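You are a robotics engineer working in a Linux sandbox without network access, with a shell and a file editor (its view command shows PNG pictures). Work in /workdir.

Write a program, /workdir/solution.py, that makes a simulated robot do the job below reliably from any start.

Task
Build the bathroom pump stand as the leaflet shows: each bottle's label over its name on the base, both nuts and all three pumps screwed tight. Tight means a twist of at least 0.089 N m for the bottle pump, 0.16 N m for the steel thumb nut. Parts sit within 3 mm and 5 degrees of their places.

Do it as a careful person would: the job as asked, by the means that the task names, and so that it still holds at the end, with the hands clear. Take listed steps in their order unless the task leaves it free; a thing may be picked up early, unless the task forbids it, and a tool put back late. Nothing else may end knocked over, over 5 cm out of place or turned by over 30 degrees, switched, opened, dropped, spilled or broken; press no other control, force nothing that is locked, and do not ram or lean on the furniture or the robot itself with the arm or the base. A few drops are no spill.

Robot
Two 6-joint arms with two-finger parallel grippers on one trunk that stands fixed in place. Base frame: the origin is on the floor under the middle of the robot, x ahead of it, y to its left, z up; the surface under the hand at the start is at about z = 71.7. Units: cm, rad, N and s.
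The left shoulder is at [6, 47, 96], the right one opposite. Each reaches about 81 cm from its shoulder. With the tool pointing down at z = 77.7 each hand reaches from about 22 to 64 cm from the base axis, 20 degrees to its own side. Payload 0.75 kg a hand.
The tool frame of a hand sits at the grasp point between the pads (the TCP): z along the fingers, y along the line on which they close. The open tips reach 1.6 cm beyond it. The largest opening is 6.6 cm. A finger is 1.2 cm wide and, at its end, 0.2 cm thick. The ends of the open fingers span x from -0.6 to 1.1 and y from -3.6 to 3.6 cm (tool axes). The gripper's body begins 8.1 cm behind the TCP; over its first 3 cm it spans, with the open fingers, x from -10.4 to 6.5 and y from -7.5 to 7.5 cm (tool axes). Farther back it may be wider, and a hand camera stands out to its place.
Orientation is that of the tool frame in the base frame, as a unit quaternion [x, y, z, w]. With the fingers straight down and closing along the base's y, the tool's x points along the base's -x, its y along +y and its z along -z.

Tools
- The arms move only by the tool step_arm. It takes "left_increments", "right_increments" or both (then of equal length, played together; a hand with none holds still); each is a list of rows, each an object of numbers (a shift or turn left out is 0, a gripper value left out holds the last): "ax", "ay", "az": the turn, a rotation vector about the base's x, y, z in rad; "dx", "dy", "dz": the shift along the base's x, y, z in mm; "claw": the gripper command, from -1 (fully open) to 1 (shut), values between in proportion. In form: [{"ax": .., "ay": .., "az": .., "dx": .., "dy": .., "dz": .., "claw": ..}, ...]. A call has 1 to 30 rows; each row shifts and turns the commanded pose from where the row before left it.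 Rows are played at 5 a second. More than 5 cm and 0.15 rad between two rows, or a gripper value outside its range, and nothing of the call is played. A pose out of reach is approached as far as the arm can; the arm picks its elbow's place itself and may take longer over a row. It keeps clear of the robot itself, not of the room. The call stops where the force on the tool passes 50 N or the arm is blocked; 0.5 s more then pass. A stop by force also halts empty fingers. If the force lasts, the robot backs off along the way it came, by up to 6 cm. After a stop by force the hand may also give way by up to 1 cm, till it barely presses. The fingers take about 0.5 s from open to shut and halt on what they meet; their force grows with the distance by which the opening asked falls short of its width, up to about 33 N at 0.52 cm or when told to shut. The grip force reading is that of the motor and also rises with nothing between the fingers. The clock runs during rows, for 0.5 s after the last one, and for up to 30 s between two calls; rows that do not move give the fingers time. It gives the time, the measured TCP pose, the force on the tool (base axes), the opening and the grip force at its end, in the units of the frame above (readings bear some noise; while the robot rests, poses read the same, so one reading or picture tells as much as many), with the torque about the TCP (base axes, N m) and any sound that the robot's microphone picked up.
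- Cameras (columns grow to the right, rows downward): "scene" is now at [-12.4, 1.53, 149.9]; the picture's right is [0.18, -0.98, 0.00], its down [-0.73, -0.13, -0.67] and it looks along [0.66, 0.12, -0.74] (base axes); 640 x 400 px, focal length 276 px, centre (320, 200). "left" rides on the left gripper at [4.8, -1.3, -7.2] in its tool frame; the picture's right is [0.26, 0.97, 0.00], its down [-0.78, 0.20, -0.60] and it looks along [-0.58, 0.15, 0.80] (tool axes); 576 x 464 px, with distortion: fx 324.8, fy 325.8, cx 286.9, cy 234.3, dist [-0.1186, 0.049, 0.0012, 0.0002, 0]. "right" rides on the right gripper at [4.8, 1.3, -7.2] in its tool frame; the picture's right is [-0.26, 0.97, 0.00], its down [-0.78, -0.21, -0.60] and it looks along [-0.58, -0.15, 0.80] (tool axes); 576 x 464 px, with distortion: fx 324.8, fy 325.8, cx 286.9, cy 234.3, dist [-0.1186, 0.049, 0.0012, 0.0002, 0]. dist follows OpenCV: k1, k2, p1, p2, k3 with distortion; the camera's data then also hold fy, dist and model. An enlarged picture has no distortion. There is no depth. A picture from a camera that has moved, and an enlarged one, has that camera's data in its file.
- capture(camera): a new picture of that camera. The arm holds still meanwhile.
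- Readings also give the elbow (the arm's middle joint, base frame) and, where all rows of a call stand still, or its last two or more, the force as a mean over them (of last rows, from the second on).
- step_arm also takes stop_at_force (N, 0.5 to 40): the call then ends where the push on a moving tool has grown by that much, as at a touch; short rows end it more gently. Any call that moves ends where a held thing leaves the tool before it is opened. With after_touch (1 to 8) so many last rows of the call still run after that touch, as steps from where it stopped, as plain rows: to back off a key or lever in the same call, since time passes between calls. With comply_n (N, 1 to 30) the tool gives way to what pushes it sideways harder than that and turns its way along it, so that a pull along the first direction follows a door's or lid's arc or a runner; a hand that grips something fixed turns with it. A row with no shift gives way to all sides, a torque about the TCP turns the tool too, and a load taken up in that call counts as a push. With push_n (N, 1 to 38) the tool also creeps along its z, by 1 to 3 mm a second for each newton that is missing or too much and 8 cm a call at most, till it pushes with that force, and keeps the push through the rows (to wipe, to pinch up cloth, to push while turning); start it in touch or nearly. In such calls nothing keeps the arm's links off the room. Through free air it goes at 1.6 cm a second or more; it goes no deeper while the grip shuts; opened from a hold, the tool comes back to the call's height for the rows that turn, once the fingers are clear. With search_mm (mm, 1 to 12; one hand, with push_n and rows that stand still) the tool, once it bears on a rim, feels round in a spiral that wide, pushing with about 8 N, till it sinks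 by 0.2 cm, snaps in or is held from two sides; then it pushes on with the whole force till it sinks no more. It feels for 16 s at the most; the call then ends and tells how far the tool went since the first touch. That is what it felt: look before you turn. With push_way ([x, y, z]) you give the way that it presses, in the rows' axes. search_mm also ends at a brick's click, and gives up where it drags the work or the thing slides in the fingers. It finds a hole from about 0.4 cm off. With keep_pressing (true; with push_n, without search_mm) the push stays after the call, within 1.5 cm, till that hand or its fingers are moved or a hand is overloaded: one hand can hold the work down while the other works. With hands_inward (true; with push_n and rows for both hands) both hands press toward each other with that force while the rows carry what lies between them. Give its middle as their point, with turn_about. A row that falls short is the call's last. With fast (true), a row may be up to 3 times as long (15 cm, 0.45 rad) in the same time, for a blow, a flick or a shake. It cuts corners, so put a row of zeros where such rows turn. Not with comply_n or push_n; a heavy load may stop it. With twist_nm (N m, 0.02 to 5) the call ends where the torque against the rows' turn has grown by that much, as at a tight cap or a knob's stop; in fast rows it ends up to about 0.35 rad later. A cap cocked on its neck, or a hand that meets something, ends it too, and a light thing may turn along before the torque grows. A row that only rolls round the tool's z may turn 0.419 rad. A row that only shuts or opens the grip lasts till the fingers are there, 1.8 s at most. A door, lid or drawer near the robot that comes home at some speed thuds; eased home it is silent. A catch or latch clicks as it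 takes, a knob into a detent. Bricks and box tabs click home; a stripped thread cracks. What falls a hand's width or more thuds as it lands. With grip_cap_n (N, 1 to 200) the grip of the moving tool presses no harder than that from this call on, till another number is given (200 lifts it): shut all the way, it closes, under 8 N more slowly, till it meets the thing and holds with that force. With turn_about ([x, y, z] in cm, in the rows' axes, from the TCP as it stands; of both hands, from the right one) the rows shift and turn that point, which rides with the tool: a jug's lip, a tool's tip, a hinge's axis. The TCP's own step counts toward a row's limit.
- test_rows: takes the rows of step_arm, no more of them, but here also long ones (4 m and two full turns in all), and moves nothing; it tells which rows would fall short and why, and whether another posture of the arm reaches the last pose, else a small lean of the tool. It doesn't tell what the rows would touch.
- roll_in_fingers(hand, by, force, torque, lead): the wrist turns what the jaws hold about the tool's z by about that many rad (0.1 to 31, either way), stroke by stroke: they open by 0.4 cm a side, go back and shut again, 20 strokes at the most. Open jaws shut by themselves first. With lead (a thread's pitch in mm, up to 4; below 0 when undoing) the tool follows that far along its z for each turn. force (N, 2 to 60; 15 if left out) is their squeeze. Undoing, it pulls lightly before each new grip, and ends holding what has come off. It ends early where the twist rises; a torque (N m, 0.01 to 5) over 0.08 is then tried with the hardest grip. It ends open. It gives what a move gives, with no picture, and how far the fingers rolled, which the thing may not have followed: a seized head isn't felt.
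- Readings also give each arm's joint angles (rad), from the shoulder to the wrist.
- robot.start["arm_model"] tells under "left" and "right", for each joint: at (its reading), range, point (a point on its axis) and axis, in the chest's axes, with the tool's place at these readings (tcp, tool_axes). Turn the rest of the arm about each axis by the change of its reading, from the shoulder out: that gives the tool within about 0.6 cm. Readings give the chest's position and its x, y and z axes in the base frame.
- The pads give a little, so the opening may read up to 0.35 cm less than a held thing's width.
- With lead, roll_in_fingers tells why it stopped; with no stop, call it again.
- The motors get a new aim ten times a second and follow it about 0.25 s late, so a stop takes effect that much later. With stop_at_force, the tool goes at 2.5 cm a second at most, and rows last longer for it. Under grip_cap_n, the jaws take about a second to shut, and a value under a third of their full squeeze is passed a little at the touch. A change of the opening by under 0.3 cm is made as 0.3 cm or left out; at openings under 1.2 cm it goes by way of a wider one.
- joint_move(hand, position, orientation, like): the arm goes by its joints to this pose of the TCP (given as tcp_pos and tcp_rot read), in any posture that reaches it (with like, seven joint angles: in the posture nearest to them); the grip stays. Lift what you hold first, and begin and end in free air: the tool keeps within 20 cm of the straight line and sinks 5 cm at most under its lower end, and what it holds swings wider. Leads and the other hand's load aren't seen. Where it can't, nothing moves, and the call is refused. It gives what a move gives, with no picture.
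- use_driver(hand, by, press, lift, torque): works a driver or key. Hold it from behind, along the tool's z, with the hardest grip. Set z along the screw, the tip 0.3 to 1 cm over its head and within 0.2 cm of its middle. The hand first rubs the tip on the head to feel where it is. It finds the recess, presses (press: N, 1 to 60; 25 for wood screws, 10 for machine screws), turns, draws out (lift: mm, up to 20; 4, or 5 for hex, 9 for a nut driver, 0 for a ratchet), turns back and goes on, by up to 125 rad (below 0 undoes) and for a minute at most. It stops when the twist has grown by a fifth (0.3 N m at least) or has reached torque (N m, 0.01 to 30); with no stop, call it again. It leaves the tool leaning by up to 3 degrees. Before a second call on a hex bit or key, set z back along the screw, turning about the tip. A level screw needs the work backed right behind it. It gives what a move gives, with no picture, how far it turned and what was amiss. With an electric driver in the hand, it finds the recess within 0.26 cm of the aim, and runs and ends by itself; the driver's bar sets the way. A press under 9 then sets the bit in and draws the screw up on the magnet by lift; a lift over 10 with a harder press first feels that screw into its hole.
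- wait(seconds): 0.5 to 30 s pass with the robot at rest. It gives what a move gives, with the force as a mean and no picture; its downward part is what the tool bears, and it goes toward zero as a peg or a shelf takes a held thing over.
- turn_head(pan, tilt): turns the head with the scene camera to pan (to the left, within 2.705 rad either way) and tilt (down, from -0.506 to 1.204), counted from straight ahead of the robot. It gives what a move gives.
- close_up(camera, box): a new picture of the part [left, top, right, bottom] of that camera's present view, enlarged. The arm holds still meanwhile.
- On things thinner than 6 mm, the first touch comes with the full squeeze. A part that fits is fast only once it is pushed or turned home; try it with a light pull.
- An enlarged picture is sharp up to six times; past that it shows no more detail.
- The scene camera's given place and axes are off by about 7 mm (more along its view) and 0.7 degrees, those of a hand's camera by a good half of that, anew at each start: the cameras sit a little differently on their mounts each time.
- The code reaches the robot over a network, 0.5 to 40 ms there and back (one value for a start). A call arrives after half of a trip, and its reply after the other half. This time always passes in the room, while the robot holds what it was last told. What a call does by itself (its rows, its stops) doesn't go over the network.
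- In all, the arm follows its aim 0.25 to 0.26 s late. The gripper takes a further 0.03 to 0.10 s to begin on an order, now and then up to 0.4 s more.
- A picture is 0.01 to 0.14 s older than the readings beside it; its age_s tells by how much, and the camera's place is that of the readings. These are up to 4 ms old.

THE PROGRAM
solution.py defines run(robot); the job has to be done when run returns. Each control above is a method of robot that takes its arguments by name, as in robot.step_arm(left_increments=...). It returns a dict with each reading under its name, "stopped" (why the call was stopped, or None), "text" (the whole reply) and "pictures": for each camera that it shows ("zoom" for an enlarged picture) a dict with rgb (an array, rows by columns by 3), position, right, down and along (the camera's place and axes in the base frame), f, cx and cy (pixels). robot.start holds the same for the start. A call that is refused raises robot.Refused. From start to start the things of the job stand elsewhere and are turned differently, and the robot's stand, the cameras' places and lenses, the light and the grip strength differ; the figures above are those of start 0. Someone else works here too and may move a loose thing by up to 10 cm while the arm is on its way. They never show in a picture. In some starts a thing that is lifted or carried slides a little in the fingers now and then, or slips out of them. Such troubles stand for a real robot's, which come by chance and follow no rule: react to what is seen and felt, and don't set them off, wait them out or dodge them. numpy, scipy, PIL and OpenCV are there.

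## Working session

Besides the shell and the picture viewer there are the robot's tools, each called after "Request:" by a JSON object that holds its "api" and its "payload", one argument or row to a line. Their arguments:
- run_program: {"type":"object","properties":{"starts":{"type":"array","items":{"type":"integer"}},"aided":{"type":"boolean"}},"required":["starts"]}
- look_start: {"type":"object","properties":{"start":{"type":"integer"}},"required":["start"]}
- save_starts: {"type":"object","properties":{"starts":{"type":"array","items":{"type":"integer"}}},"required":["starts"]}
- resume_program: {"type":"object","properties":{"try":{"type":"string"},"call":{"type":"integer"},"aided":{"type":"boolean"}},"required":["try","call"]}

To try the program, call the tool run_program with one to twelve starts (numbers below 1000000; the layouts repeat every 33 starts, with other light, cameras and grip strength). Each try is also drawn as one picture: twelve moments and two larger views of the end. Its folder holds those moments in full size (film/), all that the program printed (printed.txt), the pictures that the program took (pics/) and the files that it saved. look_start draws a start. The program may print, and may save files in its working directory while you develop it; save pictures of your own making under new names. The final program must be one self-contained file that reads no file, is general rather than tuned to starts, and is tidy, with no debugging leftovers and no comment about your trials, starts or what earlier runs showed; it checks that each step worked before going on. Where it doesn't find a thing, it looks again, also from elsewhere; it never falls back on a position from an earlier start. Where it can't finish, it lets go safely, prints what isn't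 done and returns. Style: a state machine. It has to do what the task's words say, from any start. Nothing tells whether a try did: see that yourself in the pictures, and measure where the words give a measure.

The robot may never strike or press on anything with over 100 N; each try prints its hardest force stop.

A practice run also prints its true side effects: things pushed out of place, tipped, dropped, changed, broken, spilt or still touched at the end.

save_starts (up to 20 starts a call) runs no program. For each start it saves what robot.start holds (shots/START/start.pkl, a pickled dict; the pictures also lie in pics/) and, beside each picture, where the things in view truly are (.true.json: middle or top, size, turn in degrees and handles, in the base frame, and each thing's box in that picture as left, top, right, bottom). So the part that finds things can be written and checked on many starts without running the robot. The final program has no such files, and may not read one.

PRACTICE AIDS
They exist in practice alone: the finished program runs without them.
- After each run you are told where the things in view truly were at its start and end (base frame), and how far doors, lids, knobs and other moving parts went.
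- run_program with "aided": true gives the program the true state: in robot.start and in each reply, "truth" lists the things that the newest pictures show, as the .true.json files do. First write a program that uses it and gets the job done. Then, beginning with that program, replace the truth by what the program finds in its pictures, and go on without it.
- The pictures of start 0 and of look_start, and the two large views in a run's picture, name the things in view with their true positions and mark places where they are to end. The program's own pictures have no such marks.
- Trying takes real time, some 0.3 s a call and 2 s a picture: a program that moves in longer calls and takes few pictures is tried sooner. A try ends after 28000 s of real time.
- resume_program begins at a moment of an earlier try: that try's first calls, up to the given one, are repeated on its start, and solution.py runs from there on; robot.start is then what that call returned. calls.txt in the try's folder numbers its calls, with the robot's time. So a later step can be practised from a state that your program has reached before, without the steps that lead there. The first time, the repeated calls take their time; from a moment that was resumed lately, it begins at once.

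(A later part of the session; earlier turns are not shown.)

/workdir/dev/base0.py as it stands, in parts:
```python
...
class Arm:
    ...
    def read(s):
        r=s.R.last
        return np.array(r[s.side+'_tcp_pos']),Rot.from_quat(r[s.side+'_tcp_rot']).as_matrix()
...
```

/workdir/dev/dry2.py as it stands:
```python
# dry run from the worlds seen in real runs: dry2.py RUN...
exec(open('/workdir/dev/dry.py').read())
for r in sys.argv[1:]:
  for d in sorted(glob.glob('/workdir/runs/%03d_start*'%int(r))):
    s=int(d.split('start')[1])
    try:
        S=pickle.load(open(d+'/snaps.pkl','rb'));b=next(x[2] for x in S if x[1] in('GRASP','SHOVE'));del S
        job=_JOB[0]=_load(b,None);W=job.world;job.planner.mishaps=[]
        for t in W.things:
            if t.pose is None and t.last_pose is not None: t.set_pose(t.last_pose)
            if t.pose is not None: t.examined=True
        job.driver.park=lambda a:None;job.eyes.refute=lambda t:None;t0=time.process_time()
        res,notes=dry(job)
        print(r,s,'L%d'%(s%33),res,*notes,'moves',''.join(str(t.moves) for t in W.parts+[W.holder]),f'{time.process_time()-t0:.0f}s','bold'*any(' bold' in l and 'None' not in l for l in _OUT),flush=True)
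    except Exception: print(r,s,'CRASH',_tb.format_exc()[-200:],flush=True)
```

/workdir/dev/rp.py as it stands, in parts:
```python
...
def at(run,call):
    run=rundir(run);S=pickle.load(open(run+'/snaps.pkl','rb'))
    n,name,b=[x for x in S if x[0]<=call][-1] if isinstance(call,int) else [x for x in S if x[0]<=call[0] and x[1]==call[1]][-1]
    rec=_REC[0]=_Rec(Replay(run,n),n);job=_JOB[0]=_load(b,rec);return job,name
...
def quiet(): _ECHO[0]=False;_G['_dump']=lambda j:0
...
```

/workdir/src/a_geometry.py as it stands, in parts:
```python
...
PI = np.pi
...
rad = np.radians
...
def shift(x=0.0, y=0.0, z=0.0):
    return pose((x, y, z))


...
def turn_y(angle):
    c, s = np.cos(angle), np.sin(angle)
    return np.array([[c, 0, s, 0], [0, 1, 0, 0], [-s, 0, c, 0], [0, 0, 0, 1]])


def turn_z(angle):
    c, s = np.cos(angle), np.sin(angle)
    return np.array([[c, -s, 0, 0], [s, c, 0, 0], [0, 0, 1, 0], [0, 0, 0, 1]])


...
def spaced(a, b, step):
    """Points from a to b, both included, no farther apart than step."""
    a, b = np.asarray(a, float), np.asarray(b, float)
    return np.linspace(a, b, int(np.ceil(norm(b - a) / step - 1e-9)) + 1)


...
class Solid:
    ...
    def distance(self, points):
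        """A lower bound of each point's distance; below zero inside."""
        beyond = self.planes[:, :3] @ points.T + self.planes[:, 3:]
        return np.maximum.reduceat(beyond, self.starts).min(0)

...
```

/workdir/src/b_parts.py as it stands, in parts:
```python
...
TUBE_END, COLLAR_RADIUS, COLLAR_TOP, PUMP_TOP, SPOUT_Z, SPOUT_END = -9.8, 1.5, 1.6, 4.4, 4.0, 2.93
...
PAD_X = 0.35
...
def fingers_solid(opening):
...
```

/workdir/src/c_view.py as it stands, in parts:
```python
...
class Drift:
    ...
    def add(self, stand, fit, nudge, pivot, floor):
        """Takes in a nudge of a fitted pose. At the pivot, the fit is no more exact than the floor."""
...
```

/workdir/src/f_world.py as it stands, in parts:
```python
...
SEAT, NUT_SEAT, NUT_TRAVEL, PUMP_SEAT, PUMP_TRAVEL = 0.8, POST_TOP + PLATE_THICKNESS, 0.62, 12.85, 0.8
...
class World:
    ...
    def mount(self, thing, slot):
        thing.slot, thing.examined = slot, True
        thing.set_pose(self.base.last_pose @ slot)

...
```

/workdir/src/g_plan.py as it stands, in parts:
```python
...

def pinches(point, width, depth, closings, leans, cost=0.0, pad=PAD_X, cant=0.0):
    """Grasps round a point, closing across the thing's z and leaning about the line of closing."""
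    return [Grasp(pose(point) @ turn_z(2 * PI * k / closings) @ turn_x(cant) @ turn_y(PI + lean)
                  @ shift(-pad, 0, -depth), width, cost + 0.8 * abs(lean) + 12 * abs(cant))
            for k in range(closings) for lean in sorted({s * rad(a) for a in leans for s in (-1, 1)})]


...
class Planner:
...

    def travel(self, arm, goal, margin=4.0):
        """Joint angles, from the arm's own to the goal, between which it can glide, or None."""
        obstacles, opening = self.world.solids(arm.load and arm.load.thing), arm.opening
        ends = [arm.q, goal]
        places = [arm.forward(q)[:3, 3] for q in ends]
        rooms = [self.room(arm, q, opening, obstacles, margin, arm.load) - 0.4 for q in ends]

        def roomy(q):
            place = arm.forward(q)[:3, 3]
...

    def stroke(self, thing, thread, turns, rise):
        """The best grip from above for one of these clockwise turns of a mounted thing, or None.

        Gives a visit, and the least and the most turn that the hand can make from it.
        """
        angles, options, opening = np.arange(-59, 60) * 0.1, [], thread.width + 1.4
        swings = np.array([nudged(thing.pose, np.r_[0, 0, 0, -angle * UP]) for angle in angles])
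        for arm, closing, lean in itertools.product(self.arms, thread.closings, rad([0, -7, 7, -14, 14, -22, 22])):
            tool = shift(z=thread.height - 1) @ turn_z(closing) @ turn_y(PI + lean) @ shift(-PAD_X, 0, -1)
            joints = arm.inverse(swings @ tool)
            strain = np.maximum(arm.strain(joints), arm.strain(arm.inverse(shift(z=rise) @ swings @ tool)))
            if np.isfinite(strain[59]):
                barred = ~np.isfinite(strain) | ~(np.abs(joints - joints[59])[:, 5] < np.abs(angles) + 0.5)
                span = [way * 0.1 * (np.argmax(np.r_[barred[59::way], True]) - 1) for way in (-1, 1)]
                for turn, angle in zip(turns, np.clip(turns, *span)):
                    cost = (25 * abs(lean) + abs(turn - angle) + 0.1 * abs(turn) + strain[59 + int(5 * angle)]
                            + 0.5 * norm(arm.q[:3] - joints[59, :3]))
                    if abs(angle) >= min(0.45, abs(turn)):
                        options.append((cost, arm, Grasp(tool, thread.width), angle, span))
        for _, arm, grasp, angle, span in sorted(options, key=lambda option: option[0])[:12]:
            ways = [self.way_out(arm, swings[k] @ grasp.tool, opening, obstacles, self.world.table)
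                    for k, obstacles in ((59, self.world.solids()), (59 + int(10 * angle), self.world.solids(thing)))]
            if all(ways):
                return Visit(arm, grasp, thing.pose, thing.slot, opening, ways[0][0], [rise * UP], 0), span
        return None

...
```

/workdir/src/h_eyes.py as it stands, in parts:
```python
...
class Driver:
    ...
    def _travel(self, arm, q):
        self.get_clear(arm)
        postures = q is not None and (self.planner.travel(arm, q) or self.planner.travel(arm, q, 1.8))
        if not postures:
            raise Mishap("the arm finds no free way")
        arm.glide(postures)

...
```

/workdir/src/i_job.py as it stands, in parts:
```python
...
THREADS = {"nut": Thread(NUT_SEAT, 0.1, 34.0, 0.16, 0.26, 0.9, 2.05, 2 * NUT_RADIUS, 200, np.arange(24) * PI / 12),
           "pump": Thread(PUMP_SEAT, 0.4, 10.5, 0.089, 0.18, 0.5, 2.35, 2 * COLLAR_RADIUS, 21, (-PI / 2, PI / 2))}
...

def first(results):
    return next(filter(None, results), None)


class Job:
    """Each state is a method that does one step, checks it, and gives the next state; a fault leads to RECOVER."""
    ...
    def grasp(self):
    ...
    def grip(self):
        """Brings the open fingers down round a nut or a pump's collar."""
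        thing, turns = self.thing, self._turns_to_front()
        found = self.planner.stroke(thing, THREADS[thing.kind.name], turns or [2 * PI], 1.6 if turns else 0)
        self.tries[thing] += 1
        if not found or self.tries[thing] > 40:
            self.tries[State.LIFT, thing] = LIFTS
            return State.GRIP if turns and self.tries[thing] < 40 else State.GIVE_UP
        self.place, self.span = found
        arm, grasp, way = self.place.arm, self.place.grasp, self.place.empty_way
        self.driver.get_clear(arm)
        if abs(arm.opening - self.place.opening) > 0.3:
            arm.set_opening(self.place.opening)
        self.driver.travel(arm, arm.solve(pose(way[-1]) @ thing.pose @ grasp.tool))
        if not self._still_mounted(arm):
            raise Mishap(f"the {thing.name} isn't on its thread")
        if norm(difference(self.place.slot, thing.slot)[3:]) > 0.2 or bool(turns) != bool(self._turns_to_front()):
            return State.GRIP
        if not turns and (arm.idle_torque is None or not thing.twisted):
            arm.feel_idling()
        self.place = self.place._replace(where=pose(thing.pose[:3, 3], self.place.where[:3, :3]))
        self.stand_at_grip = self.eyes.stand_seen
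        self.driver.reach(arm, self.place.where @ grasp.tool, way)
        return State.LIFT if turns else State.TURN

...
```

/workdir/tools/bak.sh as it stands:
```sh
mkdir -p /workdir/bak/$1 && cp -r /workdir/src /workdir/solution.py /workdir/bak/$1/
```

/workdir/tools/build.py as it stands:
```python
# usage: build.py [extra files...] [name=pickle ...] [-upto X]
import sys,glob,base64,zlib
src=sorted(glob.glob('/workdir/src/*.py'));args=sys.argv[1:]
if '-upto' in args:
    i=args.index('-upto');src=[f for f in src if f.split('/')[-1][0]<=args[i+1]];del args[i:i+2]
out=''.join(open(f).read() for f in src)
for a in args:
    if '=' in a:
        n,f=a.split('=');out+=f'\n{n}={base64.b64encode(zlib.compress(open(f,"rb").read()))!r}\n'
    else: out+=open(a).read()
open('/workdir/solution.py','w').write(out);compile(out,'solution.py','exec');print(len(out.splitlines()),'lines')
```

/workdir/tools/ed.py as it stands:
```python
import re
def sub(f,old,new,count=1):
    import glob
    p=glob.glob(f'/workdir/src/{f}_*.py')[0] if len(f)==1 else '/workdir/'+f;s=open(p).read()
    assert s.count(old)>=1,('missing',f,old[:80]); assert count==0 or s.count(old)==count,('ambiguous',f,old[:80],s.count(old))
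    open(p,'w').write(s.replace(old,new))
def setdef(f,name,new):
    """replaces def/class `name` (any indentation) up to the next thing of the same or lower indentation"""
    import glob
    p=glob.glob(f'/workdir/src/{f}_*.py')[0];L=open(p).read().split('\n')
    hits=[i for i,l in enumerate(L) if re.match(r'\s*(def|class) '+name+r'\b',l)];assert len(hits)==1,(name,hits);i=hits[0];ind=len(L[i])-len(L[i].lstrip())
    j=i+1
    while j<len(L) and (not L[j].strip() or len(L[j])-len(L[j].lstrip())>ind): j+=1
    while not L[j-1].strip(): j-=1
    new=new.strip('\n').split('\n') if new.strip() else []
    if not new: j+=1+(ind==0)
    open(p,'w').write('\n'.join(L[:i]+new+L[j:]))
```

```bash
cd /workdir && cat > dev/r_493b.py <<'EOF'
exec(open('/workdir/dev/rp.py').read())
quiet()
job,name=at('72.493',(806,'GRIP'))
P,W=job.planner,job.world;thing=job.thing;thread=THREADS['pump']
for skew in (0,.35,.5,.7):
    tool = shift(z=thread.height - 1) @ turn_z(PI/2+skew) @ turn_y(PI) @ shift(-PAD_X, 0, -1)
    tool2 = shift(z=thread.height - 1) @ turn_z(-PI/2+skew) @ turn_y(PI) @ shift(-PAD_X, 0, -1)
    sp=spaced((0,-1,SPOUT_Z),(0,-SPOUT_END,SPOUT_Z),.1)
    print('skew',skew,'closed gap to own spout',[round(float(fingers_solid(3.0).at(t).distance(sp).min()-.4),2) for t in (tool,tool2)])
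nb=[t for t in W.pumps if t.tight][0]
for ny in (60,72,90,110):
    W.mount(nb,shift(-6.25,0,PUMP_SEAT+.2)@turn_z(rad(ny)))
    out=[]
    for own in (0,-25,25,60,160):
        W.mount(thing,shift(0,0,13.3)@turn_z(rad(own)))
        r=[P.stroke(thing,thread._replace(closings=np.add(thread.closings,s)),[2*PI],0) for s in (0,.5,-.5)]
        out.append(''.join('-' if not x else str(int(round(np.degrees(np.arccos(-x[0].grasp.tool[2,2]))/7))) for x in r))
    print(ny,out,flush=True)
EOF
time python3 dev/r_493b.py 2>&1 | cut -c1-200
```

```text
skew 0 closed gap to own spout [1.31, 1.31]
skew 0.35 closed gap to own spout [0.54, 0.4]
skew 0.5 closed gap to own spout [0.3, 0.13]
skew 0.7 closed gap to own spout [-0.01, -0.21]
60 ['230', '0-0', '302', '002', '0-0']
72 ['-30', '0-0', '303', '002', '1-0']
90 ['-12', '1-0', '10-', '000', '2-0']
110 ['303', '320', '00-', '000', '-10']
real	0m4.041s
user	0m3.951s
sys	0m0.131s
```

```bash
cd /workdir && grep -c "skew" src/g_plan.py src/i_job.py; cat > /tmp/ed3.py <<'EOF'
exec(open('/workdir/tools/ed.py').read())
sub('g','''    def stroke(self, thing, thread, turns, rise):
        """The best grip from above for one of these clockwise turns of a mounted thing, or None.

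        Gives a visit, and the least and the most turn that the hand can make from it.
''','''    def stroke(self, thing, thread, turns, rise, skew):
        """The best grip from above for one of these clockwise turns of a mounted thing, or None.

        Gives a visit, and the least and the most turn that the hand can make from it. A skew from the
        thread's directions of grip lets the fingers past a neighbour's spout.
''')
sub('g','''            tool = shift(z=thread.height - 1) @ turn_z(closing) @ turn_y(PI + lean) @ shift(-PAD_X, 0, -1)''',
'''            tool = shift(z=thread.height - 1) @ turn_z(closing + skew) @ turn_y(PI + lean) @ shift(-PAD_X, 0, -1)''')
sub('i','''        found = self.planner.stroke(thing, THREADS[thing.kind.name], turns or [2 * PI], 1.6 if turns else 0)
''','''        found = first(self.planner.stroke(thing, THREADS[thing.kind.name], turns or [2 * PI], 1.6 if turns else 0, skew)
                      for skew in (0, -0.45, 0.45))
''')
sub('h','''        postures = q is not None and (self.planner.travel(arm, q) or self.planner.travel(arm, q, 1.8))
''','''        postures = q is not None and first(self.planner.travel(arm, q, margin) for margin in (4.0, 1.8, 1.2))
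''')
sub('g','def travel(self, arm, goal, margin=4.0):','def travel(self, arm, goal, margin):')
sub('i','''def first(results):
    return next(filter(None, results), None)


''','')
sub('g','''def pinches(point,''','''def first(results):
    return next(filter(None, results), None)


def pinches(point,''')
EOF
python3 /tmp/ed3.py; awk 'length>120' src/*.py; grep -n "\bfirst\b" src/*.py | grep -v '"""\|#\|  It may' | cut -c1-150; grep -n "stroke\|\.travel(" dev/trace.py dev/dry2.py dev/dry.py | cut -c1-220
```

```text
src/g_plan.py:0
src/i_job.py:0
src/c_view.py:14:    first = pictures[0]
src/c_view.py:15:    height, width = first["rgb"].shape[:2]
src/c_view.py:24:    return dict(first, rgb=total[..., :3] / (total[..., 3:] + 1e-20), cx=centre[0], cy=centre[1])
src/c_view.py:104:    sought at first. Of the count edge samples that should show, quality is the share that was found.
src/d_search.py:67:    def score(self, shape, rest, first, last):
src/d_search.py:69:        middle = self.place((first + last) / 2, self.columns / 2)
src/d_search.py:73:            return np.zeros((last - first, self.columns), np.float32)
src/d_search.py:86:        total = np.zeros((last - first, self.columns), np.uint8)
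src/d_search.py:88:            total += self._answer(height, bits)[first + row:last + row, column:column + self.columns]
src/d_search.py:103:    for first, last in zip(bounds, bounds[1:]):
src/d_search.py:105:            score = sum(c.score(shape, rest, first, last) for c in charts) / len(charts)
src/d_search.py:106:            which[first:last][score > best[first:last]] = index
src/d_search.py:107:            best[first:last] = np.maximum(best[first:last], score)
src/e_arm.py:190:        for first in range(0, len(rows), 30):
src/e_arm.py:191:            reply = self.rig.call("step_arm", **{self.side + "_increments": rows[first:first + 30]}, **options)
src/f_world.py:31:    rests holds groups of resting poses, the likeliest first, in which its patterns are sought. A fit
src/g_plan.py:23:def first(results):
src/g_plan.py:208:        it. With aside it first has to go to a place on the table that this function accepts.
src/h_eyes.py:50:        postures = q is not None and first(self.planner.travel(arm, q, margin) for margin in (4.0, 1.8, 1.2))
src/i_job.py:115:            state = first(self._fetch(thing, bold=bold) for thing in known) or self._clear_for(known, bold)
src/i_job.py:410:        found = first(self.planner.stroke(thing, THREADS[thing.kind.name], turns or [2 * PI], 1.6 if turns else 0, skew)
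dev/trace.py:102:_hook(Planner, 'stroke', lambda r, m, s, t, *a: f'{_nm(t)} ' + (f'{_vs(r[0])} {np.array(r[1])} for {np.array(a[1])}' if r else 'None'))
dev/dry.py:49:            if turns and not P.stroke(t,th,turns,1.6): notes.append('nolift')
dev/dry.py:50:            r=P.stroke(t,th,[2*PI],0)
```

```bash
cd /workdir && sed -i 's/^def first(results):/def any_of(results):/' src/g_plan.py && sed -i 's/ first(self\./ any_of(self./' src/h_eyes.py src/i_job.py && cat > /tmp/ed4.py <<'EOF'
exec(open('/workdir/tools/ed.py').read())
if 'thread, rise = ' not in open('/workdir/src/i_job.py').read():
    sub('i','''        found = any_of(self.planner.stroke(thing, THREADS[thing.kind.name], turns or [2 * PI], 1.6 if turns else 0, skew)
                      for skew in (0, -0.45, 0.45))
''','''        thread, rise = THREADS[thing.kind.name], 1.6 if turns else 0
        found = any_of(self.planner.stroke(thing, thread, turns or [2 * PI], rise, skew) for skew in (0, -0.45, 0.45))
''')
EOF
python3 /tmp/ed4.py; grep -n "any_of" src/*.py | cut -c1-160; awk 'length>120' src/*.py; sed -i 's/turns,1.6)/turns,1.6,0)/; s/\[2\*PI\],0)/[2*PI],0,0)/' dev/dry.py; python3 tools/snap.py 72.493 806 GRIP; python3 tools/build.py SNAP=dev/snap.pkl dev/trace.py
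```

```text
src/g_plan.py:23:def any_of(results):
src/h_eyes.py:50:        postures = q is not None and any_of(self.planner.travel(arm, q, margin) for margin in (4.0, 1.8, 1.2))
src/i_job.py:115:            state = any_of(self._fetch(thing, bold=bold) for thing in known) or self._clear_for(known, bold)
src/i_job.py:411:        found = any_of(self.planner.stroke(thing, thread, turns or [2 * PI], rise, skew) for skew in (0, -0.45, 0.45))
806 GRIP 156932
3270 lines
```

Request:
{"api": "resume_program", "payload": {
  "try": "072_start493",
  "call": 806,
  "aided": true
}}

```text
start 493: the program ran to its end; ended at 1130 s after 282 calls; force stops 0; side effects: none; picture: runs/073_start493/film.png
truly, at the start (base frame, cm): pump stand base middle [43.4, -8.5, 79.5], turned -89.0 degrees; square shampoo bottle middle [49.0, 19.0, 79.3], turned 153.0 degrees; square conditioner bottle middle [47.0, 11.1, 79.3], turned 171.0 degrees; square body wash bottle middle [31.0, 8.1, 79.3], turned -172.0 degrees; collar plate middle [54.4, -10.2, 74.4], turned -91.0 degrees; bottle pump middle [36.0, -41.1, 74.0], turned -52.0 degrees; bottle pump middle [59.7, -33.4, 74.8], turned 2.0 degrees; bottle pump middle [40.3, -27.6, 73.8], turned -119.0 degrees; steel thumb nut middle [38.9, -28.1, 73.3], turned -31.0 degrees; steel thumb nut middle [55.1, -27.3, 73.3], turned 143.0 degrees; wooden pump holder middle [50.2, -42.4, 78.0], turned -94.0 degrees; wooden plate rest middle [54.4, -10.2, 73.4], turned -91.0 degrees; pump stand leaflet middle [72.5, -1.7, 85.8], turned -99.0 degrees
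truly, at the end (base frame, cm): pump stand base middle [43.5, -8.3, 79.5], turned -90.0 degrees; square shampoo bottle middle [43.5, -2.1, 80.1], turned -91.0 degrees; square conditioner bottle middle [43.5, -8.3, 80.1], turned -91.0 degrees; square body wash bottle middle [43.6, -14.5, 80.1], turned -91.0 degrees; collar plate middle [43.5, -8.4, 84.9], turned 91.0 degrees; bottle pump middle [42.9, -14.5, 82.8], turned -89.0 degrees; bottle pump middle [42.8, -8.3, 82.8], turned -89.0 degrees; bottle pump middle [42.8, -2.1, 82.8], turned -91.0 degrees; steel thumb nut middle [43.6, -19.8, 85.8], turned -129.0 degrees; steel thumb nut middle [43.4, 3.2, 85.8], turned -90.0 degrees
calls 1088 clock 1130 cpu 26 mishaps 0 PRINT The pump stand is built.
```

```bash
cd /workdir && sh tools/bak.sh x; python3 tools/build.py && grep -n -i -E "trace|pickle|truth|SNAP|open\(" solution.py | head; wc solution.py; python3 -c "import ast;ast.parse(open('solution.py').read())"; diff solution.py bak/solution_final1.py
```

```text
3129 lines
1852:        shut = next((link for link in sorted(zip(path, path[1:]), key=min) if not is_open(*link)), None)
  3129  19758 164548 solution.py
1417,1420d1416
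< def any_of(results):
<     return next(filter(None, results), None)
< 
< 
1684c1680
<     def travel(self, arm, goal, margin):
---
>     def travel(self, arm, goal, margin=4.0):
1716c1712
<     def stroke(self, thing, thread, turns, rise, skew):
---
>     def stroke(self, thing, thread, turns, rise):
1719,1720c1715
<         Gives a visit, and the least and the most turn that the hand can make from it. A skew from the
<         thread's directions of grip lets the fingers past a neighbour's spout.
---
>         Gives a visit, and the least and the most turn that the hand can make from it.
1725c1720
<             tool = shift(z=thread.height - 1) @ turn_z(closing + skew) @ turn_y(PI + lean) @ shift(-PAD_X, 0, -1)
---
>             tool = shift(z=thread.height - 1) @ turn_z(closing) @ turn_y(PI + lean) @ shift(-PAD_X, 0, -1)
1906c1901
<         postures = q is not None and any_of(self.planner.travel(arm, q, margin) for margin in (4.0, 1.8, 1.2))
---
>         postures = q is not None and (self.planner.travel(arm, q) or self.planner.travel(arm, q, 1.8))
2559a2555,2558
> def first(results):
>     return next(filter(None, results), None)
> 
> 
2635c2634
<             state = any_of(self._fetch(thing, bold=bold) for thing in known) or self._clear_for(known, bold)
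---
>             state = first(self._fetch(thing, bold=bold) for thing in known) or self._clear_for(known, bold)
2930,2931c2929
<         thread, rise = THREADS[thing.kind.name], 1.6 if turns else 0
<         found = any_of(self.planner.stroke(thing, thread, turns or [2 * PI], rise, skew) for skew in (0, -0.45, 0.45))
---
>         found = self.planner.stroke(thing, THREADS[thing.kind.name], turns or [2 * PI], 1.6 if turns else 0)
```

```bash
cd /workdir && cp solution.py bak/solution_final2.py; md5sum solution.py
```

```text
7fe3168e20eba35e2e80e5198cd89207  solution.py
```

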